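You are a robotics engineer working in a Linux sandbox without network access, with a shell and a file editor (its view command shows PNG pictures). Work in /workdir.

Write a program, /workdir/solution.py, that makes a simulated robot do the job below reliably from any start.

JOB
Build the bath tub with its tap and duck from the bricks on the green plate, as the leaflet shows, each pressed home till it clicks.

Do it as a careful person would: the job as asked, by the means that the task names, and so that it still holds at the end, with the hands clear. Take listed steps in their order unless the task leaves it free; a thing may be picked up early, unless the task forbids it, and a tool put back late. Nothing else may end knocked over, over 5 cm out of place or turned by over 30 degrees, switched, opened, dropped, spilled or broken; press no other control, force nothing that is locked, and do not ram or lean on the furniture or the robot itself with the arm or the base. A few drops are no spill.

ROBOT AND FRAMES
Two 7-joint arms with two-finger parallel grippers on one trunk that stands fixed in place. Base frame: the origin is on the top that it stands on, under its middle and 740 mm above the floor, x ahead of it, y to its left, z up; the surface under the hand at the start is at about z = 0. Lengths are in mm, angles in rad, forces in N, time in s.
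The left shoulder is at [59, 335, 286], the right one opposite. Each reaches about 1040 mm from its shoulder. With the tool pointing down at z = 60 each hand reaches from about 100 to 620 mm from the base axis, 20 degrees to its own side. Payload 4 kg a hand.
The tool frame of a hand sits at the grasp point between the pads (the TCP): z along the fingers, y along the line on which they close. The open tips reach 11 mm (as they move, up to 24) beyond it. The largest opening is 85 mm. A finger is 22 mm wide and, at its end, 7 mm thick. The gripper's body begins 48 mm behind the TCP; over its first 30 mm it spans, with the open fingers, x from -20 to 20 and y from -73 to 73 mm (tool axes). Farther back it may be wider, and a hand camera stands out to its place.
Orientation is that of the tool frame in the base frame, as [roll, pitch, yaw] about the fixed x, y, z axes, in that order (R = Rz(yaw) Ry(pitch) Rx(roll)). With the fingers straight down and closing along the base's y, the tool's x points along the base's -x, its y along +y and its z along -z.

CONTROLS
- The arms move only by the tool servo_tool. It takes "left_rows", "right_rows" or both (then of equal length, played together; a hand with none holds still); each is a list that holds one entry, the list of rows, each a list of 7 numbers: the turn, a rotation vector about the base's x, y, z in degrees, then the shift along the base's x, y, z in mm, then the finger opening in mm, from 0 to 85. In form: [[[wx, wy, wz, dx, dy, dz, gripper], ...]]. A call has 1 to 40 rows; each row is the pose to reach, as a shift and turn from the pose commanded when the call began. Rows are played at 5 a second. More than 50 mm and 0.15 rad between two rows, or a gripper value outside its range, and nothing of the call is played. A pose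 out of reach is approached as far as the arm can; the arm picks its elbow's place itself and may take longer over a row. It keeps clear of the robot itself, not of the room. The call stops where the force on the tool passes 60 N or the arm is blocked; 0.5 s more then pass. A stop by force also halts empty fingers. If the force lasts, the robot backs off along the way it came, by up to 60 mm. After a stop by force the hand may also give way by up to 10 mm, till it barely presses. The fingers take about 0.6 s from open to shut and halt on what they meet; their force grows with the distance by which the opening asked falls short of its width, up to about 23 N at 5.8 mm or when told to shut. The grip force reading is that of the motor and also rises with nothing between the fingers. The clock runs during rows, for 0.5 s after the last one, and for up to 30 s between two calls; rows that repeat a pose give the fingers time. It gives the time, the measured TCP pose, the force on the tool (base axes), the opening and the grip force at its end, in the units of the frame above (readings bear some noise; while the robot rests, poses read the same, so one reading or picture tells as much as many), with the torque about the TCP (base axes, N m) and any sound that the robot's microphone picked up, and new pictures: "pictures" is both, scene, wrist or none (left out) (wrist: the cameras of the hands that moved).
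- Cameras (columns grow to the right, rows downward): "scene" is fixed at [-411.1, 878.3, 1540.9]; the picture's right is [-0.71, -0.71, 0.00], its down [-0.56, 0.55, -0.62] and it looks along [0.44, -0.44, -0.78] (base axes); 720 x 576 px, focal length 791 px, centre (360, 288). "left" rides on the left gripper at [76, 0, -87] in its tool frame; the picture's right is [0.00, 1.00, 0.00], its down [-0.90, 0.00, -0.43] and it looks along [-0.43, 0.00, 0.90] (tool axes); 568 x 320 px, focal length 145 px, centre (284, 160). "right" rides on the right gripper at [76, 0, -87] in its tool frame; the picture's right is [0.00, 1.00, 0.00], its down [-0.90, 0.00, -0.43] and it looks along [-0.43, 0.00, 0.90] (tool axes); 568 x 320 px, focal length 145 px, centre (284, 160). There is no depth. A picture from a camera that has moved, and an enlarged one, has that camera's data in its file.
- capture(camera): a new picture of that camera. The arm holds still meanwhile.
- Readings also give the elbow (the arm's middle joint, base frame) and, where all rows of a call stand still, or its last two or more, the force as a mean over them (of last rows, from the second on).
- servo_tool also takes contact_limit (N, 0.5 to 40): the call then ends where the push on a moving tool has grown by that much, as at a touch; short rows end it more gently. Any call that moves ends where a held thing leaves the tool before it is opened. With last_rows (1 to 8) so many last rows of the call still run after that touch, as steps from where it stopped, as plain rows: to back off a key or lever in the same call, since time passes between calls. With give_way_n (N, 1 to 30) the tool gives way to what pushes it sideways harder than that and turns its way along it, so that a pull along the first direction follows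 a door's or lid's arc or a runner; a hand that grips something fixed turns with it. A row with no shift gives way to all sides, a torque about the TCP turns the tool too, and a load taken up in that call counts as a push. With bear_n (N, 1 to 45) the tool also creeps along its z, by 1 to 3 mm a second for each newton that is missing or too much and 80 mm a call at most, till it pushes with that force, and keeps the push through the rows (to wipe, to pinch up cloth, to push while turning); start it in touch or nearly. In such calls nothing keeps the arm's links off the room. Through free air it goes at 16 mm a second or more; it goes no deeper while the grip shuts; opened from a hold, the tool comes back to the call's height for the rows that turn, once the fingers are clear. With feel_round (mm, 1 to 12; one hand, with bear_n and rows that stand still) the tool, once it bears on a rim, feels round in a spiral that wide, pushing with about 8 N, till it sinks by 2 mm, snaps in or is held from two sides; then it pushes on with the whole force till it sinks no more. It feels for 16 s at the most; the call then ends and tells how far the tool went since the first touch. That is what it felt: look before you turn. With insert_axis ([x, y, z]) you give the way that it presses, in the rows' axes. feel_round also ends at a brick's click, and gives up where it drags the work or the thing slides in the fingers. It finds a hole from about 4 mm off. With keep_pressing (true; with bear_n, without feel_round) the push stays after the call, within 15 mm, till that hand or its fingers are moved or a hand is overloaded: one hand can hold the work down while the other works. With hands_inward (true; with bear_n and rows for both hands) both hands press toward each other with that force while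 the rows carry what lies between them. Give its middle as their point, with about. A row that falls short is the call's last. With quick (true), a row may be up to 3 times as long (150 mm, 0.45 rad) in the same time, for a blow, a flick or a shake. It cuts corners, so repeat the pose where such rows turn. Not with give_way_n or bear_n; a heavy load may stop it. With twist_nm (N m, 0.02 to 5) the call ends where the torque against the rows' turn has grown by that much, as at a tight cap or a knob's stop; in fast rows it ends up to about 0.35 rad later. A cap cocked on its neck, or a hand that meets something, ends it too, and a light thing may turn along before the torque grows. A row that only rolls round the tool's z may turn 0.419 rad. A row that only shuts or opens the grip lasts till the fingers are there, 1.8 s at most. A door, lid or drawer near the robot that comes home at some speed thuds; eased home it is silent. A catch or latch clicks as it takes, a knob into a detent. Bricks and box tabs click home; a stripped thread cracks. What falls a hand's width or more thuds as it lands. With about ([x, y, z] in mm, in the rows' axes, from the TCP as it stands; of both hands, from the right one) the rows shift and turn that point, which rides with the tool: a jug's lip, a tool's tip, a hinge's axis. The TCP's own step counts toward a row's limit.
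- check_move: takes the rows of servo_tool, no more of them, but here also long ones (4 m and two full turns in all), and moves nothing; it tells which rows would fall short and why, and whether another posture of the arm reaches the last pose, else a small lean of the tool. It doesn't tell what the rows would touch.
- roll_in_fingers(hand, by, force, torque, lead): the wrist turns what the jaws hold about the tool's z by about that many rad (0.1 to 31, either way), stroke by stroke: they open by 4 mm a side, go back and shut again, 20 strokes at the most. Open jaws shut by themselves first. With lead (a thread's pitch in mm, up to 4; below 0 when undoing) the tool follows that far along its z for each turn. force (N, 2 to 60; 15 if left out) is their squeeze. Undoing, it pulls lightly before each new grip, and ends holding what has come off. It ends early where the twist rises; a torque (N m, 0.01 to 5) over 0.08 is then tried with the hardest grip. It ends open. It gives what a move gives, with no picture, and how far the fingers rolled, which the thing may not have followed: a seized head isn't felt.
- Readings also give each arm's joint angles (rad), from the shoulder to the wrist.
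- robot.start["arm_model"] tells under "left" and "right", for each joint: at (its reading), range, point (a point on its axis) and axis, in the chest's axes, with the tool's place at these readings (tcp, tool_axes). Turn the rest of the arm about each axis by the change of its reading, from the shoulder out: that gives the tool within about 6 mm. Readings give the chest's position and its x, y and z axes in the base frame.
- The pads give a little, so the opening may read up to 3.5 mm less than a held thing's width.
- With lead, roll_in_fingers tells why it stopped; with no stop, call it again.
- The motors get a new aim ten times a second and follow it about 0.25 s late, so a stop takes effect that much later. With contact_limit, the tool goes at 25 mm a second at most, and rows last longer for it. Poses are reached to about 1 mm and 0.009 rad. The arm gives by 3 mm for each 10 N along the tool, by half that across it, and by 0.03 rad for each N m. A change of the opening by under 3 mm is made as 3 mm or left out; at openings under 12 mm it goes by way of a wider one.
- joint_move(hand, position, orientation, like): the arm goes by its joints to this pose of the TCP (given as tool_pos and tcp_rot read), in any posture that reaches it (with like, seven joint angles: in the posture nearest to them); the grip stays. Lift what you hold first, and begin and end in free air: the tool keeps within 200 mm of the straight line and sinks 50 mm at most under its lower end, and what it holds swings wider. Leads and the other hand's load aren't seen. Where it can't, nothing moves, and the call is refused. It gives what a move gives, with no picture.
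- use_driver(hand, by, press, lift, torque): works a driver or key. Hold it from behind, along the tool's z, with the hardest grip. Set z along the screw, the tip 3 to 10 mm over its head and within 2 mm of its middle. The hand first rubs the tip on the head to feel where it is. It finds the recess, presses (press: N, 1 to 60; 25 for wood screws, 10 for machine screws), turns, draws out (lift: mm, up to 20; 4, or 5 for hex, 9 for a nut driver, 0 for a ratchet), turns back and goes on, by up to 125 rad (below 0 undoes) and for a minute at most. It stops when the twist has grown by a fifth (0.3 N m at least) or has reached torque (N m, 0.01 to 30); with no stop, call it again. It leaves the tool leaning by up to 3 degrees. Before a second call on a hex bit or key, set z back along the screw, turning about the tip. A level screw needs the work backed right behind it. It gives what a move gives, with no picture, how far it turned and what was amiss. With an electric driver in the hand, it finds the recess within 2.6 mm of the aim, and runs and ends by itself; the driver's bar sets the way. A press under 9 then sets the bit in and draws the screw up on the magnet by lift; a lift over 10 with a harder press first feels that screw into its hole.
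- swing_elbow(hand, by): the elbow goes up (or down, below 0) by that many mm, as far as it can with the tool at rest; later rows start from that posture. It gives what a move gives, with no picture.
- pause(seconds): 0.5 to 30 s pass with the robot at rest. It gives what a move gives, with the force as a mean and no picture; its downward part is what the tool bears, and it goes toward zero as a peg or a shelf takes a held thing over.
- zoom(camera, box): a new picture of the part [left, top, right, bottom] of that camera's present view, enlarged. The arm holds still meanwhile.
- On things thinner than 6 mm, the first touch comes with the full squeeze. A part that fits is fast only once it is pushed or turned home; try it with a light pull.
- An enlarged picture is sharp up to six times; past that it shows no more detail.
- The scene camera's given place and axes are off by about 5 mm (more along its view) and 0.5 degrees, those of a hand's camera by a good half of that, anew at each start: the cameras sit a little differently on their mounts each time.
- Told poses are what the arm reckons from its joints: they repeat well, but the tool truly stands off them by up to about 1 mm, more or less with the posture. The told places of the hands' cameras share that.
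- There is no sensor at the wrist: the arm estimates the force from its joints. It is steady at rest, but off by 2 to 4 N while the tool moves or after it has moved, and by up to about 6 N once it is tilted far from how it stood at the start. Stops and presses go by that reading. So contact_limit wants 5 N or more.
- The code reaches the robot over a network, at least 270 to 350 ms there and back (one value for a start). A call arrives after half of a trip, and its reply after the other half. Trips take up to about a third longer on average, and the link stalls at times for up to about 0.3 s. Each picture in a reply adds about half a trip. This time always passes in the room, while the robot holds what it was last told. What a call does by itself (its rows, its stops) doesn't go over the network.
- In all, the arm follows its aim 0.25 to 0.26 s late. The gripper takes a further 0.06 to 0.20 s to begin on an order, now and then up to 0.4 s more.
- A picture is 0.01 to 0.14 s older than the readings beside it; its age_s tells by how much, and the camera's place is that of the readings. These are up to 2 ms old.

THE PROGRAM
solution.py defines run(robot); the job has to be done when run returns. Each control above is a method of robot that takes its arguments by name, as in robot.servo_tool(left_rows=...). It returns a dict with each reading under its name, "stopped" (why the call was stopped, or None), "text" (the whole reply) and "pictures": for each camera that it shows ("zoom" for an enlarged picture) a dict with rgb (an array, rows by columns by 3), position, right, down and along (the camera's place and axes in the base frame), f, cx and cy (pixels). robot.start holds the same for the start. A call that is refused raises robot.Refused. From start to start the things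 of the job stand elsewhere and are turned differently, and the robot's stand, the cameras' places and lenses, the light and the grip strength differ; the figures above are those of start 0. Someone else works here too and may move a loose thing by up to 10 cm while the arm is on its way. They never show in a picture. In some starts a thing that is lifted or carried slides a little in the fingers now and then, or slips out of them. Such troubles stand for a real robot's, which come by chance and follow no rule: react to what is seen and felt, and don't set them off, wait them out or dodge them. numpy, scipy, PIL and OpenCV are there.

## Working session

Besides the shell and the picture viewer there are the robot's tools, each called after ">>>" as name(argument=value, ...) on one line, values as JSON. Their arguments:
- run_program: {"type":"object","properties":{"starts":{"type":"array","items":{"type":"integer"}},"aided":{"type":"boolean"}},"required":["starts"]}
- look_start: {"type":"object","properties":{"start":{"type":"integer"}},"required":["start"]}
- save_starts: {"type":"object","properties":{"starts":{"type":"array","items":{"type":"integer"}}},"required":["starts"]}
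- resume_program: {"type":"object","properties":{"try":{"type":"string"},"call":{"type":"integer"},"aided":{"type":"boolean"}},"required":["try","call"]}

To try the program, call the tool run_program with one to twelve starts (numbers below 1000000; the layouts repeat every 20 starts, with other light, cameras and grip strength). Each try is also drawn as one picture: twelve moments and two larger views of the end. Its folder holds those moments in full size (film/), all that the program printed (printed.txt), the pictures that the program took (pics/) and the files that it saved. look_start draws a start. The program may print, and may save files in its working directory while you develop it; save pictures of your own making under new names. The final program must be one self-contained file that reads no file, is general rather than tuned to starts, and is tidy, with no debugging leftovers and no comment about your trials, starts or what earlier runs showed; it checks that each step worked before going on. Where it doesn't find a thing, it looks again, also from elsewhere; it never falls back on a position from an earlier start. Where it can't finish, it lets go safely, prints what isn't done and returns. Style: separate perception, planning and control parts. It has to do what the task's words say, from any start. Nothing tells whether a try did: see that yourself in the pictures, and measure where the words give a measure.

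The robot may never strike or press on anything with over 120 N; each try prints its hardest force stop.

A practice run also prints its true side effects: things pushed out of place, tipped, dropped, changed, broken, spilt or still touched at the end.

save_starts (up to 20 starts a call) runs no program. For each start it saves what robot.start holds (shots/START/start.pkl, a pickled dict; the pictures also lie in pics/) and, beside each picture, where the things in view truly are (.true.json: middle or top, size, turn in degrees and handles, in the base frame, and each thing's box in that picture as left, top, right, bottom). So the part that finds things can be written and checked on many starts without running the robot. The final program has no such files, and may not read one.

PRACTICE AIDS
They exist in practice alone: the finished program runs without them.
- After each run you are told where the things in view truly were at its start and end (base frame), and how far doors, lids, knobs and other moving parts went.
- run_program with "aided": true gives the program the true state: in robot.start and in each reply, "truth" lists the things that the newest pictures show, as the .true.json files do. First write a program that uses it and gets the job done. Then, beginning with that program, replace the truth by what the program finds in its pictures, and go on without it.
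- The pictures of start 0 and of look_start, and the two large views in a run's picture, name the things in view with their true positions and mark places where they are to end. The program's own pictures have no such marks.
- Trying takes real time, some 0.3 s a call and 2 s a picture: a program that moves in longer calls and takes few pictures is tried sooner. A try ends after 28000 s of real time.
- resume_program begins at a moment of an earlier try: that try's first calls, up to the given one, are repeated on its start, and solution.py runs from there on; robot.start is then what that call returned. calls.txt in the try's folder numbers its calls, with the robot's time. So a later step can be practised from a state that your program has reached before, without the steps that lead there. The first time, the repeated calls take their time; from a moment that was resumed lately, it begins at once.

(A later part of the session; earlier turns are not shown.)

>>> run_program(starts=[100,101,104,107,112,116], aided=true)

```text
start 100: the program ran to its end; ended at 3085 s after 1424 calls; force stops 0; side effects: none; picture: runs/021_start100/film.png
truly, at the start (base frame, mm): green base plate middle [343.0, 77.0, 11.0], turned 111.0 degrees; pink round brick middle [352.0, 457.0, 12.0], turned -102.0 degrees; pink round brick middle [281.0, -112.0, 18.0], turned 137.0 degrees; white two-by-eight brick middle [415.0, -252.0, 18.0], turned 127.0 degrees; white two-by-four brick middle [319.0, 245.0, 18.0], turned 92.0 degrees; white two-by-two brick middle [429.0, 218.0, 18.0], turned 70.0 degrees; white two-by-four brick middle [318.0, -328.0, 18.0], turned -5.0 degrees; light blue two-by-four building plate middle [318.0, -186.0, 11.0], turned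 91.0 degrees; light blue two-by-four building plate middle [484.0, 364.0, 11.0], turned -73.0 degrees; grey round brick middle [186.0, 173.0, 12.0], turned 88.0 degrees; grey round brick middle [262.0, -246.0, 18.0], turned 30.0 degrees; grey two-by-three building plate middle [236.0, 314.0, 11.0], turned 92.0 degrees; yellow two-by-three brick middle [409.0, 322.0, 18.0], turned 128.0 degrees; orange two-by-three building plate middle [202.0, -199.0, 8.0], turned 112.0 degrees; yellow two-by-two brick middle [185.0, 239.0, 12.0], turned 12.0 degrees; play board middle [360.0, 0.0, 3.0], turned -90.0 degrees
truly, at the end (base frame, mm): green base plate middle [343.0, 77.0, 11.0], turned 112.0 degrees; pink round brick middle [331.0, 221.0, 18.0], turned -132.0 degrees; pink round brick middle [361.0, 32.0, 24.0], turned 22.0 degrees; white two-by-eight brick middle [415.0, -252.0, 18.0], turned 126.0 degrees; white two-by-four brick middle [394.0, -421.0, 12.0], turned 79.0 degrees; white two-by-two brick middle [452.0, -54.0, 18.0], turned 9.0 degrees; white two-by-four brick middle [363.0, 271.0, 18.0], turned -66.0 degrees; light blue two-by-four building plate middle [318.0, -186.0, 11.0], turned 91.0 degrees; light blue two-by-four building plate middle [484.0, 364.0, 11.0], turned -73.0 degrees; grey round brick middle [142.0, -450.0, 16.0], turned -39.0 degrees; grey round brick middle [262.0, -246.0, 18.0], turned 30.0 degrees; grey two-by-three building plate middle [236.0, 314.0, 11.0], turned 92.0 degrees; yellow two-by-three brick middle [449.0, 179.0, 18.0], turned 157.0 degrees; orange two-by-three building plate middle [202.0, -199.0, 8.0], turned 112.0 degrees; yellow two-by-two brick middle [185.0, 239.0, 12.0], turned 12.0 degrees; brick tub leaflet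 middle [626.0, 305.0, 133.0], turned -91.0 degrees

start 101: the program ran to its end; ended at 1169 s after 637 calls; force stops 0; side effects: none; picture: runs/021_start101/film.png
truly, at the start (base frame, mm): green base plate middle [409.0, 97.0, 11.0], turned 169.0 degrees; pink round brick middle [293.0, 528.0, 12.0], turned 93.0 degrees; pink round brick middle [183.0, -185.0, 12.0], turned 1.0 degrees; white two-by-eight brick middle [439.0, -136.0, 18.0], turned 3.0 degrees; white two-by-four brick middle [338.0, 251.0, 18.0], turned 38.0 degrees; white two-by-two brick middle [309.0, 327.0, 18.0], turned -9.0 degrees; white two-by-four brick middle [328.0, -274.0, 16.0], turned -31.0 degrees; light blue two-by-four building plate middle [321.0, -42.0, 11.0], turned 88.0 degrees; light blue two-by-four building plate middle [475.0, 465.0, 11.0], turned -116.0 degrees; grey round brick middle [218.0, 348.0, 16.0], turned -176.0 degrees; grey round brick middle [229.0, -237.0, 18.0], turned 98.0 degrees; grey two-by-three building plate middle [172.0, 437.0, 5.0], turned -11.0 degrees; yellow two-by-three brick middle [372.0, 480.0, 15.0], turned -71.0 degrees; orange two-by-three building plate middle [239.0, -127.0, 11.0], turned -10.0 degrees; yellow two-by-two brick middle [258.0, 136.0, 18.0], turned -99.0 degrees; brick tub leaflet middle [630.0, 431.0, 133.0], turned -89.0 degrees
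truly, at the end (base frame, mm): green base plate middle [409.0, 99.0, 11.0], turned 169.0 degrees; pink round brick middle [456.0, 90.0, 24.0], turned -11.0 degrees; pink round brick middle [362.0, 108.0, 24.0], turned -11.0 degrees; white two-by-eight brick middle [409.0, 99.0, 43.0], turned -11.0 degrees; white two-by-four brick middle [338.0, 251.0, 18.0], turned 38.0 degrees; white two-by-two brick middle [450.0, 200.0, 18.0], turned -28.0 degrees; white two-by-four brick middle [410.0, -20.0, 18.0], turned 142.0 degrees; light blue two-by-four building plate middle [321.0, -42.0, 11.0], turned 88.0 degrees; light blue two-by-four building plate middle [475.0, 465.0, 11.0], turned -116.0 degrees; grey round brick middle [218.0, 348.0, 16.0], turned -176.0 degrees; grey round brick middle [425.0, 32.0, 21.0], turned -101.0 degrees; grey two-by-three building plate middle [172.0, 437.0, 5.0], turned -11.0 degrees; yellow two-by-three brick middle [301.0, -307.0, 12.0], turned -130.0 degrees; orange two-by-three building plate middle [239.0, -127.0, 11.0], turned -10.0 degrees; yellow two-by-two brick middle [258.0, 136.0, 18.0], turned -99.0 degrees; play board middle [360.0, 100.0, 3.0], turned -90.0 degrees

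start 104: the program ran to its end; ended at 1298 s after 651 calls; force stops 0; side effects: none; picture: runs/021_start104/film.png
truly, at the start (base frame, mm): green base plate middle [339.0, 52.0, 11.0], turned -41.0 degrees; pink round brick middle [280.0, 424.0, 12.0], turned 75.0 degrees; pink round brick middle [216.0, -176.0, 15.0], turned -167.0 degrees; white two-by-eight brick middle [460.0, -234.0, 18.0], turned -93.0 degrees; white two-by-four brick middle [326.0, 205.0, 18.0], turned 173.0 degrees; white two-by-two brick middle [416.0, 234.0, 18.0], turned 44.0 degrees; white two-by-four brick middle [217.0, -408.0, 12.0], turned 143.0 degrees; light blue two-by-four building plate middle [358.0, -144.0, 11.0], turned -173.0 degrees; light blue two-by-four building plate middle [488.0, 316.0, 11.0], turned -95.0 degrees; grey round brick middle [257.0, 242.0, 18.0], turned 92.0 degrees; grey round brick middle [331.0, -397.0, 12.0], turned -124.0 degrees; grey two-by-three building plate middle [179.0, 330.0, 5.0], turned 4.0 degrees; yellow two-by-three brick middle [278.0, 332.0, 18.0], turned -6.0 degrees; orange two-by-three building plate middle [259.0, -284.0, 11.0], turned 4.0 degrees; yellow two-by-two brick middle [186.0, 107.0, 12.0], turned 89.0 degrees; play board middle [360.0, 0.0, 3.0], turned -90.0 degrees
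truly, at the end (base frame, mm): green base plate middle [338.0, 54.0, 11.0], turned -41.0 degrees; pink round brick middle [302.0, 85.0, 24.0], turned 49.0 degrees; pink round brick middle [375.0, 22.0, 24.0], turned -131.0 degrees; white two-by-eight brick middle [338.0, 54.0, 43.0], turned -41.0 degrees; white two-by-four brick middle [326.0, 205.0, 18.0], turned 172.0 degrees; white two-by-two brick middle [430.0, 146.0, 18.0], turned -83.0 degrees; white two-by-four brick middle [370.0, -199.0, 18.0], turned -133.0 degrees; light blue two-by-four building plate middle [358.0, -144.0, 11.0], turned -173.0 degrees; light blue two-by-four building plate middle [488.0, 316.0, 11.0], turned -95.0 degrees; grey round brick middle [271.0, -100.0, 18.0], turned 125.0 degrees; grey round brick middle [331.0, -397.0, 12.0], turned -124.0 degrees; grey two-by-three building plate middle [179.0, 330.0, 5.0], turned 4.0 degrees; yellow two-by-three brick middle [278.0, 332.0, 18.0], turned -7.0 degrees; orange two-by-three building plate middle [259.0, -284.0, 11.0], turned 4.0 degrees; yellow two-by-two brick middle [186.0, 107.0, 12.0], turned 89.0 degrees; brick tub leaflet middle [625.0, 336.0, 133.0], turned -89.0 degrees

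start 107: the program ran to its end; ended at 1108 s after 548 calls; force stops 0; side effects: none; picture: runs/021_start107/film.png
truly, at the start (base frame, mm): green base plate middle [396.0, 74.0, 11.0], turned 60.0 degrees; pink round brick middle [361.0, 337.0, 18.0], turned -95.0 degrees; pink round brick middle [195.0, -101.0, 12.0], turned -125.0 degrees; white two-by-eight brick middle [429.0, -207.0, 18.0], turned 61.0 degrees; white two-by-four brick middle [319.0, 245.0, 18.0], turned 92.0 degrees; white two-by-two brick middle [378.0, 218.0, 18.0], turned 156.0 degrees; white two-by-four brick middle [330.0, -348.0, 18.0], turned -180.0 degrees; light blue two-by-four building plate middle [184.0, -314.0, 5.0], turned -107.0 degrees; light blue two-by-four building plate middle [477.0, 338.0, 11.0], turned 9.0 degrees; grey round brick middle [215.0, 102.0, 15.0], turned -7.0 degrees; grey round brick middle [320.0, -280.0, 18.0], turned 23.0 degrees; grey two-by-three building plate middle [170.0, 330.0, 5.0], turned 51.0 degrees; yellow two-by-three brick middle [413.0, 434.0, 12.0], turned -116.0 degrees; orange two-by-three building plate middle [351.0, -418.0, 5.0], turned -78.0 degrees; yellow two-by-two brick middle [212.0, 161.0, 15.0], turned -81.0 degrees; play board middle [360.0, 0.0, 3.0], turned -90.0 degrees
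truly, at the end (base frame, mm): green base plate middle [395.0, 74.0, 11.0], turned 60.0 degrees; pink round brick middle [371.0, 33.0, 24.0], turned -120.0 degrees; white two-by-eight brick middle [395.0, 74.0, 43.0], turned 60.0 degrees; white two-by-four brick middle [319.0, 245.0, 18.0], turned 92.0 degrees; white two-by-two brick middle [389.0, 220.0, 18.0], turned -173.0 degrees; white two-by-four brick middle [330.0, -348.0, 18.0], turned 180.0 degrees; light blue two-by-four building plate middle [184.0, -314.0, 5.0], turned -107.0 degrees; light blue two-by-four building plate middle [477.0, 338.0, 11.0], turned 9.0 degrees; grey round brick middle [215.0, 102.0, 15.0], turned -7.0 degrees; grey round brick middle [270.0, 120.0, 18.0], turned 9.0 degrees; grey two-by-three building plate middle [170.0, 330.0, 5.0], turned 51.0 degrees; yellow two-by-three brick middle [452.0, -47.0, 18.0], turned 93.0 degrees; orange two-by-three building plate middle [351.0, -418.0, 5.0], turned -78.0 degrees; yellow two-by-two brick middle [212.0, 161.0, 15.0], turned -81.0 degrees; brick tub leaflet middle [620.0, 310.0, 133.0], turned -90.0 degrees; play board middle [360.0, 0.0, 3.0], turned -90.0 degrees

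start 112: the program ran to its end; ended at 2750 s after 988 calls; force stops 0; side effects: none; picture: runs/021_start112/film.png
truly, at the start (base frame, mm): green base plate middle [354.0, 41.0, 11.0], turned 160.0 degrees; pink round brick middle [311.0, 498.0, 12.0], turned -144.0 degrees; pink round brick middle [332.0, -76.0, 18.0], turned 28.0 degrees; white two-by-eight brick middle [409.0, -169.0, 18.0], turned -101.0 degrees; white two-by-four brick middle [319.0, 295.0, 18.0], turned 92.0 degrees; white two-by-two brick middle [428.0, 223.0, 18.0], turned 130.0 degrees; white two-by-four brick middle [360.0, -341.0, 12.0], turned 0.0 degrees; light blue two-by-four building plate middle [177.0, -138.0, 5.0], turned -83.0 degrees; light blue two-by-four building plate middle [473.0, 420.0, 10.0], turned 12.0 degrees; grey round brick middle [218.0, 294.0, 16.0], turned -9.0 degrees; grey round brick middle [214.0, -356.0, 12.0], turned 44.0 degrees; grey two-by-three building plate middle [192.0, 483.0, 5.0], turned 20.0 degrees; yellow two-by-three brick middle [271.0, 380.0, 18.0], turned -24.0 degrees; orange two-by-three building plate middle [330.0, -239.0, 11.0], turned -178.0 degrees; yellow two-by-two brick middle [234.0, 203.0, 18.0], turned 101.0 degrees; play board middle [360.0, 50.0, 3.0], turned -90.0 degrees
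truly, at the end (base frame, mm): green base plate middle [354.0, 40.0, 11.0], turned 160.0 degrees; pink round brick middle [311.0, 498.0, 12.0], turned -144.0 degrees; pink round brick middle [399.0, 24.0, 24.0], turned 70.0 degrees; white two-by-eight brick middle [422.0, 113.0, 18.0], turned -28.0 degrees; white two-by-four brick middle [327.0, 253.0, 18.0], turned -58.0 degrees; white two-by-two brick middle [421.0, 188.0, 18.0], turned 130.0 degrees; white two-by-four brick middle [426.0, -172.0, 18.0], turned -120.0 degrees; light blue two-by-four building plate middle [177.0, -138.0, 5.0], turned -83.0 degrees; light blue two-by-four building plate middle [473.0, 420.0, 10.0], turned 12.0 degrees; grey round brick middle [218.0, 294.0, 16.0], turned -9.0 degrees; grey round brick middle [214.0, -356.0, 12.0], turned 44.0 degrees; grey two-by-three building plate middle [192.0, 483.0, 5.0], turned 20.0 degrees; yellow two-by-three brick middle [271.0, 380.0, 18.0], turned -24.0 degrees; orange two-by-three building plate middle [330.0, -239.0, 11.0], turned -178.0 degrees; yellow two-by-two brick middle [234.0, 203.0, 18.0], turned 101.0 degrees; play board middle [360.0, 50.0, 3.0], turned -90.0 degrees

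start 116: the program ran to its end; ended at 1509 s after 698 calls; force stops 0; side effects: none; picture: runs/021_start116/film.png
truly, at the start (base frame, mm): green base plate middle [349.0, 15.0, 11.0], turned -157.0 degrees; pink round brick middle [318.0, 421.0, 12.0], turned -175.0 degrees; pink round brick middle [233.0, -114.0, 18.0], turned -29.0 degrees; white two-by-eight brick middle [361.0, -211.0, 18.0], turned -46.0 degrees; white two-by-four brick middle [286.0, 146.0, 18.0], turned -157.0 degrees; white two-by-two brick middle [366.0, 171.0, 18.0], turned 76.0 degrees; white two-by-four brick middle [198.0, -240.0, 18.0], turned -73.0 degrees; light blue two-by-four building plate middle [156.0, -100.0, 9.0], turned 9.0 degrees; light blue two-by-four building plate middle [406.0, 330.0, 11.0], turned -137.0 degrees; grey round brick middle [147.0, 155.0, 12.0], turned 149.0 degrees; grey round brick middle [263.0, -247.0, 18.0], turned 92.0 degrees; grey two-by-three building plate middle [160.0, 355.0, 9.0], turned 123.0 degrees; yellow two-by-three brick middle [243.0, 413.0, 12.0], turned 22.0 degrees; orange two-by-three building plate middle [161.0, -421.0, 5.0], turned 73.0 degrees; yellow two-by-two brick middle [160.0, 74.0, 15.0], turned 58.0 degrees; brick tub leaflet middle [582.0, 312.0, 133.0], turned -91.0 degrees
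truly, at the end (base frame, mm): green base plate middle [348.0, 14.0, 11.0], turned -157.0 degrees; pink round brick middle [393.0, 33.0, 24.0], turned -67.0 degrees; pink round brick middle [304.0, -5.0, 24.0], turned -66.0 degrees; white two-by-eight brick middle [348.0, 14.0, 43.0], turned 23.0 degrees; white two-by-four brick middle [360.0, -87.0, 18.0], turned -157.0 degrees; white two-by-two brick middle [366.0, 171.0, 18.0], turned 76.0 degrees; white two-by-four brick middle [304.0, -5.0, 63.0], turned 23.0 degrees; light blue two-by-four building plate middle [333.0, 214.0, 11.0], turned -42.0 degrees; light blue two-by-four building plate middle [406.0, 330.0, 11.0], turned -137.0 degrees; grey round brick middle [147.0, 155.0, 12.0], turned 149.0 degrees; grey round brick middle [263.0, -247.0, 18.0], turned 96.0 degrees; grey two-by-three building plate middle [160.0, 355.0, 9.0], turned 123.0 degrees; yellow two-by-three brick middle [243.0, 413.0, 12.0], turned 22.0 degrees; orange two-by-three building plate middle [161.0, -421.0, 5.0], turned 73.0 degrees; yellow two-by-two brick middle [231.0, 84.0, 18.0], turned 83.0 degrees; brick tub leaflet middle [582.0, 312.0, 133.0], turned -91.0 degrees
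```

```bash
cd /workdir; cat > dev/rec.sh <<'EOF'
#!/bin/bash
# rec.sh RUN_startS : recovery summary
awk '/######## recover/{on=1} /######## round/{on=0} /######## [RLF]/{print} on && /TRUTH|INSPECT|FALLEN|SETBACK|set down at|stopped|joint_move|plan /{print}' /workdir/runs/$1/log.txt | sed -e 's/stopped in row.*changed by as much.*/TOUCH/' -e 's/two-by-/2x/g; s/ brick//g; s/ building//g' | grep -v "o0.0.*TOUCH" | cut -c1-${2:-170}
EOF
chmod +x dev/rec.sh; grep -h "######## [RLF]" runs/021_*/log.txt | cut -d']' -f2 | tr '\n' ' '; echo; dev/rec.sh 021_start100 | grep -v "TOUCH\|joint_move" | cut -c1-200
```

```text
 ######## RECOVERED 2  ######## LOST 4  ######## LOST 3  ######## RECOVERED 2  ######## RECOVERED 1  ######## RECOVERED 1  ######## RECOVERED 2  ######## RECOVERED 0  ######## RECOVERED 2  ######## RECOVERED 2  ######## RECOVERED 1  ######## RECOVERED 0  ######## RECOVERED 1  ######## LOST 2  ######## RECOVERED 2  ######## RECOVERED 3  ######## RECOVERED 0  ######## RECOVERED 1 
[82 177s p34] TRUTH [('pink round', [297.0, -91.0, 18.0], 180), ('white 2xtwo', [449.0, -41.0, 22.0], 90)]
[147 250s p90] INSPECT [296. -92.] for ['pink round', 'white 2x2']
[154 286s p94]   FALLEN pink round [297.4 -91.8  19.8] up [-0.01  0.01 -1.  ] 0.58
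[154 286s p94] INSPECT [454. -42.] for ['white 2x2']
[161 313s p98]   FALLEN white 2x2 [451.2 -38.9  22.1] up [ 0.    1.   -0.01] 0.57
[161 313s p98] plan right white 2x2 at [458.6, -32.7, 22.2] yaw-50.4 t89.5 s0.57 FALLEN w24 direct=False open38 tool [451.0, -39.0, 48.8] yaw129.6 t0.5
[166 332s p98] set down at [450.0, -40.0, 6.0] yaw9.6 t0.0
[172 349s p98] plan right pink round at [297.4, -91.8, 29.4] yaw90.9 t0.5 s0.58 FALLEN w32 direct=False open46 tool [310.2, -86.2, 36.4] yaw23.0 t40.0
[179 369s p98] set down at [410.0, 220.0, 6.0] yaw-156.9 t0.0
[251 464s p154] INSPECT [400. 216.] for ['pink round']
[258 498s p158]   FALLEN pink round [408.4 221.2  21.9] up [ 0.1   0.99 -0.  ] 0.61
[258 498s p158] plan left pink round at [412.0, 212.3, 21.9] yaw-157.6 t90.0 s0.61 FALLEN w32 direct=False open46 tool [407.7, 227.3, 38.0] yaw-65.4 t20.8
[263 517s p158] set down at [410.0, 200.0, 6.0] yaw24.7 t0.0
[286 542s p172] ######## RECOVERED 2
[314 631s p174] TRUTH [('white 2xfour bric', [415.0, 75.0, 23.0], 168), ('grey round', [142.0, -450.0, 16.0], 90)]
[378 698s p230] INSPECT [432.  92.] for ['white 2x4', 'grey round']
[385 734s p234]   FALLEN white 2x4 [415.1  74.6  25.1] up [ 0.21 -0.   -0.98] 0.67
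[385 734s p234] INSPECT [ 144. -450.] for ['grey round']
[385 734s p234] INSPECT [343.  77.] for ['grey round']
[392 765s p238] INSPECT [320. 137.] for ['grey round']
[398 780s p242] INSPECT [366.  18.] for ['grey round']
[404 796s p246] INSPECT [ 182. -640.] for ['grey round']
[410 814s p250] INSPECT [306. 756.] for ['grey round']
[417 833s p254] INSPECT [496. 328.] for ['grey round']
[424 853s p258] INSPECT [432. 180.] for ['grey round']
[430 868s p262] INSPECT [368. 438.] for ['grey round']
[436 884s p266] INSPECT [ 116. -690.] for ['grey round']
[443 902s p270] plan left white 2x4 at [416.4, 76.1, 34.5] yaw-130.8 t12.2 s0.67 FALLEN w32 direct=False open46 tool [404.9, 62.9, 43.5] yaw-130.7 t40.0
[451 932s p270] set down at [390.0, -440.0, 0.0] yaw-101.2 t0.0
[522 1027s p326] INSPECT [ 142. -448.] for ['grey round']
[522 1027s p326] INSPECT [304. 756.] for ['grey round']
[530 1069s p330]   FALLEN grey round [301.7 724.5  23.3] up [-0.04  0.93 -0.36] 0.47
[530 1069s p330] plan left grey round at [301.7, 715.5, 26.8] yaw-179.3 t69.1 s0.47 FALLEN w32 direct=False open46 tool [301.1, 732.3, 36.9] yaw89.4 t30.1
[537 1092s p330] SETBACK in pick : the fingers did not get hold of the grey round
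[602 1164s p386] INSPECT [ 142. -448.] for ['grey round']
[602 1164s p386] INSPECT [ 180. -642.] for ['grey round']
[610 1203s p390] INSPECT [343.  77.] for ['grey round']
[617 1223s p394] INSPECT [319. 137.] for ['grey round']
[623 1238s p398] INSPECT [366.  17.] for ['grey round']
[629 1254s p402] INSPECT [304. 758.] for ['grey round']
[637 1277s p406]   FALLEN grey round [321.  755.   36.7] up [0.79 0.61 0.05] 0.56
[637 1277s p406] plan left grey round at [321.0, 745.4, 36.2] yaw-176.5 t87.2 s0.56 FALLEN w32 direct=False open46 tool [323.1, 761.1, 53.4] yaw92.9 t21.3
[643 1300s p406] SETBACK in pick : the fingers did not get hold of the grey round
[707 1373s p462] INSPECT [ 142. -450.] for ['grey round']
[707 1373s p462] INSPECT [ 182. -642.] for ['grey round']
[715 1415s p466] INSPECT [343.  77.] for ['grey round']
[722 1436s p470] INSPECT [319. 137.] for ['grey round']
[729 1455s p474] INSPECT [366.  18.] for ['grey round']
[735 1469s p478] INSPECT [304. 756.] for ['grey round']
[742 1490s p482] INSPECT [496. 328.] for ['grey round']
[748 1504s p486]   FALLEN grey round [447.8 373.8   5. ] up [-0.08  0.99 -0.13] 0.43
[748 1504s p486] plan left pink round at [411.0, 198.4, 6.0] yaw-154.7 t0.0 s0.85  direct=True open46 tool [411.0, 198.4, 37.2] yaw25.3 t0.0
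[751 1523s p488] plan left pink round at [411.0, 198.2, 5.2] yaw25.4 t0.0 s0.81  direct=True open46 tool [411.0, 198.2, 36.4] yaw25.4 t0.0
[835 1641s p550] INSPECT [ 142. -448.] for ['grey round']
[835 1641s p550] INSPECT [304. 754.] for ['grey round']
[842 1683s p554] INSPECT [343.  77.] for ['grey round']
[849 1705s p558] INSPECT [319. 137.] for ['grey round']
[855 1725s p562] INSPECT [366.  18.] for ['grey round']
[861 1740s p566] INSPECT [ 180. -642.] for ['grey round']
[867 1763s p570] INSPECT [496. 328.] for ['grey round']
[875 1787s p574] INSPECT [368. 436.] for ['grey round']
[881 1802s p578] INSPECT [440. 300.] for ['grey round']
[887 1818s p582] INSPECT [ 488. -350.] for ['grey round']
[894 1840s p586] INSPECT [ 116. -690.] for ['grey round']
[900 1856s p590] ######## LOST 4
[927 1935s p592] TRUTH [('white 2xfour bric', [469.0, 20.0, 18.0], 180), ('grey round', [142.0, -450.0, 16.0], 90), ('yellow 2xthree br', [354.0, 239.0, 22.0], 90)]
[991 2003s p648] INSPECT [464.  40.] for ['white 2x4', 'grey round', 'yellow 2x3']
[998 2040s p652]   FALLEN white 2x4 [468.7  19.1  19.2] up [-0.    0.01 -1.  ] 0.63
[998 2040s p652] INSPECT [476. -26.] for ['grey round', 'yellow 2x3']
[1005 2075s p656] INSPECT [343.  77.] for ['grey round', 'yellow 2x3']
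[1011 2093s p660] INSPECT [319. 137.] for ['grey round', 'yellow 2x3']
[1017 2121s p664] INSPECT [366.  18.] for ['grey round', 'yellow 2x3']
[1023 2140s p668] INSPECT [366. 254.] for ['grey round', 'yellow 2x3']
[1030 2173s p672]   FALLEN yellow 2x3 [352.3 239.2  21.1] up [ 0.  1. -0.] 0.69
[1030 2173s p672] INSPECT [352. 220.] for ['grey round']
[1036 2192s p676] INSPECT [304. 754.] for ['grey round']
[1043 2216s p680] INSPECT [ 142. -448.] for ['grey round']
[1043 2216s p680] INSPECT [ 180. -642.] for ['grey round']
[1050 2234s p684] INSPECT [500. 330.] for ['grey round']
[1058 2256s p688] plan left yellow 2x3 at [343.4, 242.9, 21.1] yaw67.5 t89.9 s0.69 FALLEN w48 direct=False open62 tool [359.6, 236.2, 34.8] yaw-22.5 t30.0
[1064 2279s p688] set down at [450.0, 180.0, 6.0] yaw157.4 t0.0
[1071 2298s p688] plan right white 2x4 at [468.6, 19.1, 28.8] yaw114.1 t0.4 s0.63 FALLEN w32 direct=False open46 tool [473.0, 9.2, 32.2] yaw-65.6 t40.0
[1079 2325s p688] set down at [350.0, 300.0, 6.0] yaw114.4 t0.0
[1153 2436s p744] INSPECT [ 144. -450.] for ['grey round']
[1153 2436s p744] INSPECT [304. 756.] for ['grey round']
[1161 2482s p748] INSPECT [343.  77.] for ['grey round']
[1168 2501s p752] INSPECT [319. 136.] for ['grey round']
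[1174 2521s p756] INSPECT [366.  17.] for ['grey round']
[1180 2537s p760] INSPECT [ 182. -642.] for ['grey round']
[1188 2566s p764] INSPECT [496. 328.] for ['grey round']
[1196 2590s p768]   FALLEN grey round [539.1 287.7  28.2] up [ 0.96  0.24 -0.17] 0.42
[1196 2590s p768] plan left pink round at [352.5, 456.8, 0.0] yaw-12.4 t0.0 s0.85  direct=False open46 tool [353.2, 460.2, 30.5] yaw77.6 t8.6
[1199 2605s p770] plan left pink round at [351.4, 455.9, -1.3] yaw-12.5 t0.0 s0.84  direct=False open46 tool [352.1, 459.3, 29.2] yaw77.5 t8.6
[1203 2620s p770] set down at [330.0, 220.0, 6.0] yaw-42.5 t0.0
[1274 2708s p828] INSPECT [ 142. -448.] for ['grey round']
[1274 2708s p828] INSPECT [304. 754.] for ['grey round']
[1282 2750s p832]   FALLEN grey round [347.9 752.8  29.8] up [-0.04  1.    0.05] 0.50
[1282 2750s p832] plan left grey round at [347.9, 743.2, 29.3] yaw179.9 t87.0 s0.50 FALLEN w32 direct=False open46 tool [347.1, 758.8, 46.4] yaw89.0 t20.2
[1288 2773s p832] SETBACK in pick : the fingers did not get hold of the grey round
[1352 2851s p888] INSPECT [ 144. -448.] for ['grey round']
[1352 2851s p888] INSPECT [ 180. -642.] for ['grey round']
[1360 2895s p892] INSPECT [343.  77.] for ['grey round']
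[1367 2916s p896] INSPECT [319. 137.] for ['grey round']
[1374 2939s p900] INSPECT [366.  17.] for ['grey round']
[1380 2952s p904] INSPECT [304. 758.] for ['grey round']
[1387 2978s p908] INSPECT [496. 328.] for ['grey round']
[1393 2991s p912] INSPECT [348. 188.] for ['grey round']
[1400 3014s p916] INSPECT [ 114. -692.] for ['grey round']
[1407 3036s p920] INSPECT [ 488. -350.] for ['grey round']
[1413 3052s p924] INSPECT [232. 354.] for ['grey round']
[1420 3070s p928]   FALLEN grey round [237.5 322.3   6.9] up [0.01 0.02 1.  ] 0.54
[1420 3070s p928] ######## LOST 3
[1424 3084s p930] TRUTH [('grey round', [142.0, -450.0, 16.0], 90)]
```

```bash
cd /workdir; for s in 101 104 107 116; do echo == $s; dev/rec.sh 021_start$s 150 | grep -v "joint_move\|INSPECT\|direct=True\|  \. " | sed -e 's/ direct=False//; s/ at \[.*\] yaw[^ ]* t\([0-9.]*\) s[0-9.]*/ t\1/; s/set down at/put/'; done
```

```text
== 101
[157 287s p64] TRUTH [('white 2xfour bric', [457.0, 222.0, 22.0], 90)]
[228 391s p124]   FALLEN white 2x4 [460.2 221.1  22.9] up [ 0.01  1.   -0.  ] 0.63
[228 391s p124] plan left white 2x4 t89.9 FALLEN w24 open38 tool [459.7, 214.7, 40.6] yaw-94.2 t20
[233 409s p124] put [410.0, 200.0, 6.0] yaw-3.8 t0.0
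[311 535s p184]   FALLEN white 2x4 [416.3 190.7  22.1] up [ 0.  1. -0.] 0.56
[311 535s p184] plan left white 2x4 t90.0 FALLEN w64 open78 tool [417.8, 186.8, 33.6] yaw-67.3 t20.
[316 554s p184] put [410.0, -20.0, 6.0] yaw142.7 t0.0
[339 582s p198] ######## RECOVERED 2
[369 667s p200] TRUTH [('white 2xtwo', [313.0, 31.0, 22.0], 90), ('yellow 2xthree br', [443.0, 161.0, 21.0], 170)]
[440 780s p260]   FALLEN yellow 2x3 [444.5 161.4  23.4] up [-0.18 -0.   -0.98] 0.66
[447 805s p264]   FALLEN white 2x2 [310.2  28.8  20.2] up [-0.02  1.   -0.02] 0.54
[447 805s p264] plan right white 2x2 t89.0 FALLEN w32 open46 tool [315.0, 32.2, 36.6] yaw32.3 t20.0
[452 820s p264] put [450.0, -80.0, 6.0] yaw32.2 t0.0
[458 836s p264] plan left yellow 2x3 t10.1 FALLEN w32 open46 tool [443.5, 154.8, 40.7] yaw-99.3 t40
[466 862s p264] put [290.0, -320.0, 0.0] yaw-129.5 t0.0
[506 913s p292] ######## RECOVERED 1
[532 1003s p294] TRUTH [('white 2xtwo', [352.0, 338.0, 22.0], 90)]
[603 1106s p354]   FALLEN white 2x2 [352.5 339.9  22.1] up [-0.  1.  0.] 0.66
[603 1106s p354] plan left white 2x2 t90.0 FALLEN w32 open46 tool [357.2, 332.4, 37.5] yaw-58.3 t30
[609 1125s p354] put [450.0, 200.0, 6.0] yaw-28.5 t0.0
[633 1153s p368] ######## RECOVERED 1
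[637 1168s p370] TRUTH []
== 104
[187 361s p80] TRUTH [('white 2xfour bric', [450.0, -249.0, 18.0], 180), ('grey round', [273.0, -79.0, 22.0], 90)]
[259 473s p140]   FALLEN white 2x4 [ 450.4 -249.1   20.4] up [-0. -0. -1.] 0.59
[297 615s p164]   FALLEN grey round [270.3 -79.8  20.8] up [ 0.09  1.   -0.01] 0.55
[297 615s p164] plan left grey round t89.4 FALLEN w32 open46 tool [276.1, -78.0, 36.9] yaw33.2 t20
[302 636s p164] put [270.0, -100.0, 6.0] yaw-56.7 t0.0
[309 655s p164] plan right white 2x4 t0.3 FALLEN w32 open46 tool [454.5, -259.1, 33.3] yaw-67.2 t
[318 684s p164] put [370.0, 300.0, 6.0] yaw113.1 t0.0
[398 835s p224]   FALLEN white 2x4 [340.8 353.   19.2] up [-0.01  0.   -1.  ] 0.66
[398 835s p224] plan left white 2x4 t0.5 FALLEN w32 open46 tool [337.7, 363.3, 32.0] yaw106.4 t40.
[404 856s p224] put [350.0, -220.0, 6.0] yaw-133.7 t0.0
[428 893s p238] ######## RECOVERED 2
[432 910s p240] TRUTH []
[448 914s p254] ######## RECOVERED 0
[464 968s p256] TRUTH [('white 2xtwo', [333.0, -20.0, 22.0], 147)]
[535 1075s p316]   FALLEN white 2x2 [332.3 -20.8  23.9] up [ 0.    0.55 -0.83] 0.64
[535 1075s p316] plan right white 2x2 t33.6 FALLEN w32 open46 tool [332.5, -23.2, 45.0] yaw93.2 t
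[541 1104s p316] put [410.0, 180.0, 6.0] yaw-146.6 t0.0
[619 1238s p376]   FALLEN white 2x2 [410.6 179.4  21.8] up [-0.01  1.   -0.01] 0.55
[619 1238s p376] plan left white 2x2 t89.1 FALLEN w24 open38 tool [410.3, 179.7, 48.5] yaw34.0 t0
[624 1256s p376] put [430.0, 160.0, 6.0] yaw4.0 t0.0
[647 1281s p390] ######## RECOVERED 2
[651 1296s p392] TRUTH []
== 107
[168 337s p62] TRUTH [('white 2xtwo', [490.0, 58.0, 18.0], 180), ('grey round', [165.0, 171.0, 16.0], 90)]
[239 448s p122]   FALLEN white 2x2 [491.2  57.7  20.1] up [ 0.    0.01 -1.  ] 0.63
[274 580s p142]   FALLEN grey round [168.4 171.1  15.3] up [ 0.45  0.89 -0.  ] 0.55
[274 580s p142] plan right grey round t89.9 FALLEN w32 open46 tool [158.2, 173.9, 27.8] yaw173.2 
[282 610s p142] put [270.0, 120.0, 6.0] yaw-97.0 t0.0
[289 627s p142] plan left white 2x2 t0.5 FALLEN w32 open46 tool [476.8, 47.1, 41.4] yaw37.4 t40.0
[298 656s p142] put [450.0, -20.0, 6.0] yaw-112.9 t0.0
[379 809s p202]   FALLEN white 2x2 [448.6 -26.6  21.8] up [-0.    1.   -0.01] 0.63
[379 809s p202] plan right white 2x2 t89.4 FALLEN w32 open46 tool [450.9, -21.1, 38.2] yaw66.6 t20
[384 823s p202] put [390.0, 220.0, 6.0] yaw96.8 t0.0
[407 852s p216] ######## RECOVERED 2
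[425 913s p218] TRUTH [('yellow 2xthree br', [448.0, -41.0, 30.0], 90)]
[496 1028s p278]   FALLEN yellow 2x3 [450.7 -40.3  29.7] up [ 1.  0. -0.] 0.69
[496 1028s p278] plan right yellow 2x3 t89.8 FALLEN w32 open46 tool [447.1, -42.7, 53.8] yaw32.7 
[501 1045s p278] put [450.0, -40.0, 6.0] yaw-87.3 t0.0
[524 1073s p292] ######## RECOVERED 1
[528 1089s p294] TRUTH []
[544 1093s p308] ######## RECOVERED 0
[548 1107s p310] TRUTH []
== 116
[235 469s p92] TRUTH [('light blue 2xfour', [347.0, -389.0, 8.0], 174)]
[341 755s p172]   FALLEN light blue 2x4 plate [ 346.4 -389.    10.2] up [-0.09  0.03 -1.  ] 0.60
[341 755s p172] plan right light blue 2x4 plate t5.6 FALLEN w32 open46 tool [353.4, -375.4, 28.4
[348 782s p172] put False
[348 782s p172] put [390.0, -220.0, 6.0] yaw66.2 t0.0
[432 959s p236]   FALLEN light blue 2x4 plate [ 392.  -214.    13.5] up [ 0.01  0.01 -1.  ] 0.60
[432 959s p236] plan right light blue 2x4 plate t0.9 FALLEN w32 open46 tool [394.4, -207.6, 32.3] 
[437 978s p236] put [250.0, 300.0, 6.0] yaw126.7 t0.0
[519 1143s p296]   FALLEN light blue 2x4 plate [250.9 298.4  38.4] up [ 1. -0.  0.] 0.50
[519 1143s p296] plan right light blue 2x4 plate t89.9 FALLEN w11 open25 tool [246.3, 294.8, 71.4]
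[526 1168s p296] put [330.0, 220.0, 6.0] yaw38.1 t0.0
[550 1198s p310] ######## RECOVERED 3
[561 1242s p312] TRUTH []
[577 1247s p326] ######## RECOVERED 0
[595 1310s p328] TRUTH [('yellow 2xtwo bric', [205.0, 80.0, 22.0], 90)]
[666 1444s p388]   FALLEN yellow 2x2 [207.   80.   21.6] up [0.   1.   0.01] 0.64
[666 1444s p388] plan right yellow 2x2 t89.6 FALLEN w32 open46 tool [201.1, 80.8, 38.0] yaw-7.0 t20
[671 1459s p388] put [230.0, 80.0, 6.0] yaw172.9 t0.0
[694 1486s p402] ######## RECOVERED 1
[698 1508s p404] TRUTH []
```

```bash
cd /workdir; for s in 112; do echo == $s; dev/rec.sh 021_start$s 170 | grep -v "joint_move\|direct=True\|  \. " | sed -e 's/ direct=False//; s/set down at/put/' | uniq | head -70; done
```

```text
== 112
[111 202s p56] TRUTH [('white 2xtwo', [407.0, 200.0, 22.0], 90)]
[176 277s p112] INSPECT [420. 188.] for ['white 2x2']
[183 313s p116]   FALLEN white 2x2 [409.6 199.2  22.7] up [-0.01  1.    0.  ] 0.64
[183 313s p116] plan left white 2x2 at [419.0, 200.9, 22.7] yaw-79.7 t89.9 s0.64 FALLEN w24 open38 tool [409.6, 199.2, 49.4] yaw-79.7 t0.1
[188 327s p116] put [410.0, 200.0, 6.0] yaw-139.7 t0.0
[227 372s p144] ######## RECOVERED 1
[257 470s p146] TRUTH [('white 2xeight bri', [406.0, 260.0, 28.0], 170), ('white 2xfour bric', [446.0, -189.0, 18.0], 180)]
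[321 538s p202] INSPECT [394. 318.] for ['white 2x8', 'white 2x4', 'white 2x2']
[328 573s p206]   FALLEN white 2x8 [401.8 274.9  27.4] up [ 0.17  0.   -0.99] 0.53
[328 573s p206]   FALLEN white 2x4 [397.7 289.9  24.8] up [-0.17 -0.   -0.99] 0.58
[328 573s p206]   FALLEN white 2x2 [393.6 305.   22.3] up [-0.    0.16 -0.99] 0.54
[328 573s p206] INSPECT [426. 210.] for ['white 2x8', 'white 2x4']
[334 610s p210]   FALLEN white 2x4 [413.8 229.3  35.2] up [ 0.17  0.01 -0.99] 0.63
[334 610s p210] INSPECT [354.  39.] for ['white 2x8']
[341 653s p214] INSPECT [294.  61.] for ['white 2x8']
[347 694s p218] INSPECT [414.  17.] for ['white 2x8']
[354 732s p222] INSPECT [ 468. -174.] for ['white 2x8']
[361 779s p226] INSPECT [ 430. -202.] for ['white 2x8']
[367 806s p230] INSPECT [302. 800.] for ['white 2x8']
[374 840s p234] INSPECT [340. 256.] for ['white 2x8']
[380 868s p238] INSPECT [328. 482.] for ['white 2x8']
[386 895s p242] INSPECT [ 182. -636.] for ['white 2x8']
[393 924s p246] plan left white 2x4 at [413.5, 230.9, 44.6] yaw-74.7 t9.9 s0.63 FALLEN w32 open46 tool [418.1, 214.6, 53.3] yaw-75.4 t40.0
[400 963s p246] put [330.0, -140.0, 6.0] yaw-135.2 t0.0
[401 967s p246] SETBACK in set_down : the white 2x4 slipped out of the fingers
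[466 1040s p302] INSPECT [438. 172.] for ['white 2x8', 'white 2x4', 'white 2x2']
[473 1073s p306] INSPECT [408. 272.] for ['white 2x8', 'white 2x4', 'white 2x2']
[479 1106s p310]   FALLEN white 2x8 [416.2 230.   33.2] up [ 0.27  0.07 -0.96] 0.46
[479 1106s p310]   FALLEN white 2x4 [411.1 247.   28.3] up [ 0.26  0.07 -0.96] 0.58
[479 1106s p310]   FALLEN white 2x2 [406.6 261.7  24.2] up [-0.07  0.26 -0.96] 0.54
[479 1106s p310] INSPECT [353.  39.] for ['white 2x8', 'white 2x4']
[485 1138s p314] INSPECT [293.  61.] for ['white 2x8', 'white 2x4']
[491 1178s p318] INSPECT [413.  17.] for ['white 2x8', 'white 2x4']
[499 1223s p322] INSPECT [ 468. -174.] for ['white 2x8', 'white 2x4']
[507 1277s p326]   FALLEN white 2x4 [ 446.2 -190.    20.5] up [ 0.   -0.01 -1.  ] 0.63
[507 1277s p326] INSPECT [ 430. -204.] for ['white 2x8']
[515 1323s p330] INSPECT [300. 800.] for ['white 2x8']
[522 1370s p334] INSPECT [340. 258.] for ['white 2x8']
[529 1406s p338] INSPECT [326. 480.] for ['white 2x8']
[537 1446s p342] INSPECT [ 182. -634.] for ['white 2x8']
[544 1479s p346] plan left white 2x2 at [406.6, 264.3, 33.5] yaw15.6 t15.5 s0.54 FALLEN w32 open46 tool [410.6, 251.0, 37.8] yaw-77.8 t40.2
[551 1522s p346] put [310.0, -160.0, 6.0] yaw-47.5 t0.0
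[558 1542s p346] plan left white 2x4 at [446.1, -189.9, 30.1] yaw-150.0 t0.7 s0.63 FALLEN w32 open46 tool [442.1, -192.2, 35.3] yaw-149.5 t40.0
[565 1560s p346] put [410.0, -200.0, 6.0] yaw-119.7 t0.0
[638 1661s p402] INSPECT [300. 800.] for ['white 2x8']
[646 1703s p406] INSPECT [ 306. -174.] for ['white 2x8']
[653 1737s p410] INSPECT [353.  39.] for ['white 2x8']
[660 1774s p414] INSPECT [293.  61.] for ['white 2x8']
[666 1814s p418] INSPECT [413.  17.] for ['white 2x8']
[673 1850s p422] INSPECT [328. 482.] for ['white 2x8']
[681 1897s p426] INSPECT [338. 256.] for ['white 2x8']
[687 1923s p430] INSPECT [ 182. -636.] for ['white 2x8']
[695 1957s p434] INSPECT [232. 268.] for ['white 2x8']
[705 1997s p438] INSPECT [232. 404.] for ['white 2x8']
[713 2033s p442] INSPECT [448. 172.] for ['white 2x8']
[719 2060s p446] ######## LOST 2
[736 2127s p448] TRUTH [('white 2xeight bri', [235.0, -175.0, 18.0], 179), ('white 2xfour bric', [475.0, 169.0, 18.0], 180)]
[800 2197s p504] INSPECT [470. 144.] for ['white 2x8', 'white 2x4']
[807 2234s p508]   FALLEN white 2x4 [475.8 168.   20.8] up [ 0.01 -0.02 -1.  ] 0.57
[807 2234s p508] INSPECT [486. 188.] for ['white 2x8']
[813 2267s p512] INSPECT [353.  39.] for ['white 2x8']
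[820 2315s p516] INSPECT [293.  61.] for ['white 2x8']
[826 2356s p520] INSPECT [413.  17.] for ['white 2x8']
[833 2392s p524] INSPECT [ 286. -170.] for ['white 2x8']
[839 2432s p528]   FALLEN white 2x8 [ 250.8 -174.7   20.6] up [ 0.    0.06 -1.  ] 0.49
[839 2432s p528] plan left white 2x4 at [475.6, 168.2, 30.4] yaw-117.5 t1.4 s0.57 FALLEN w32 open46 tool [471.5, 160.7, 40.2] yaw-116.4 t40.0
[845 2467s p528] put [370.0, -380.0, 0.0] yaw-116.6 t0.0
[851 2485s p528] plan right white 2x8 at [250.8, -174.2, 30.2] yaw4.6 t3.5 s0.49 FALLEN w32 open46 tool [265.4, -172.5, 38.1] yaw1.7 t40.1
[859 2514s p528] put [370.0, 140.0, 6.0] yaw151.6 t0.0
[931 2617s p584] INSPECT [ 336. -452.] for ['white 2x4']
```

```bash
cd /workdir; ls; ls dev dev/src; wc dev/src/*
```

```text
dev
pics
runs
shots
solution.py
start0
dev:
base.py
debug.py
ed.py
lib.py
make.sh
maps.py
rec.sh
seg.sh
src
src_v1
src_v2
src_v3
sum.py
t_fall.py
t_plan.py
t_right.py
t_work.py
truth.py
x_gather.py
x_tumble.py

dev/src:
a_model.py
b_vision.py
c_plan.py
d_control.py
e_job.py
   179    734   5480 dev/src/a_model.py
   714   4882  37919 dev/src/b_vision.py
   546   3631  27463 dev/src/c_plan.py
   157    754   6971 dev/src/d_control.py
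   485   2526  23052 dev/src/e_job.py
  2081  12527 100885 total
```

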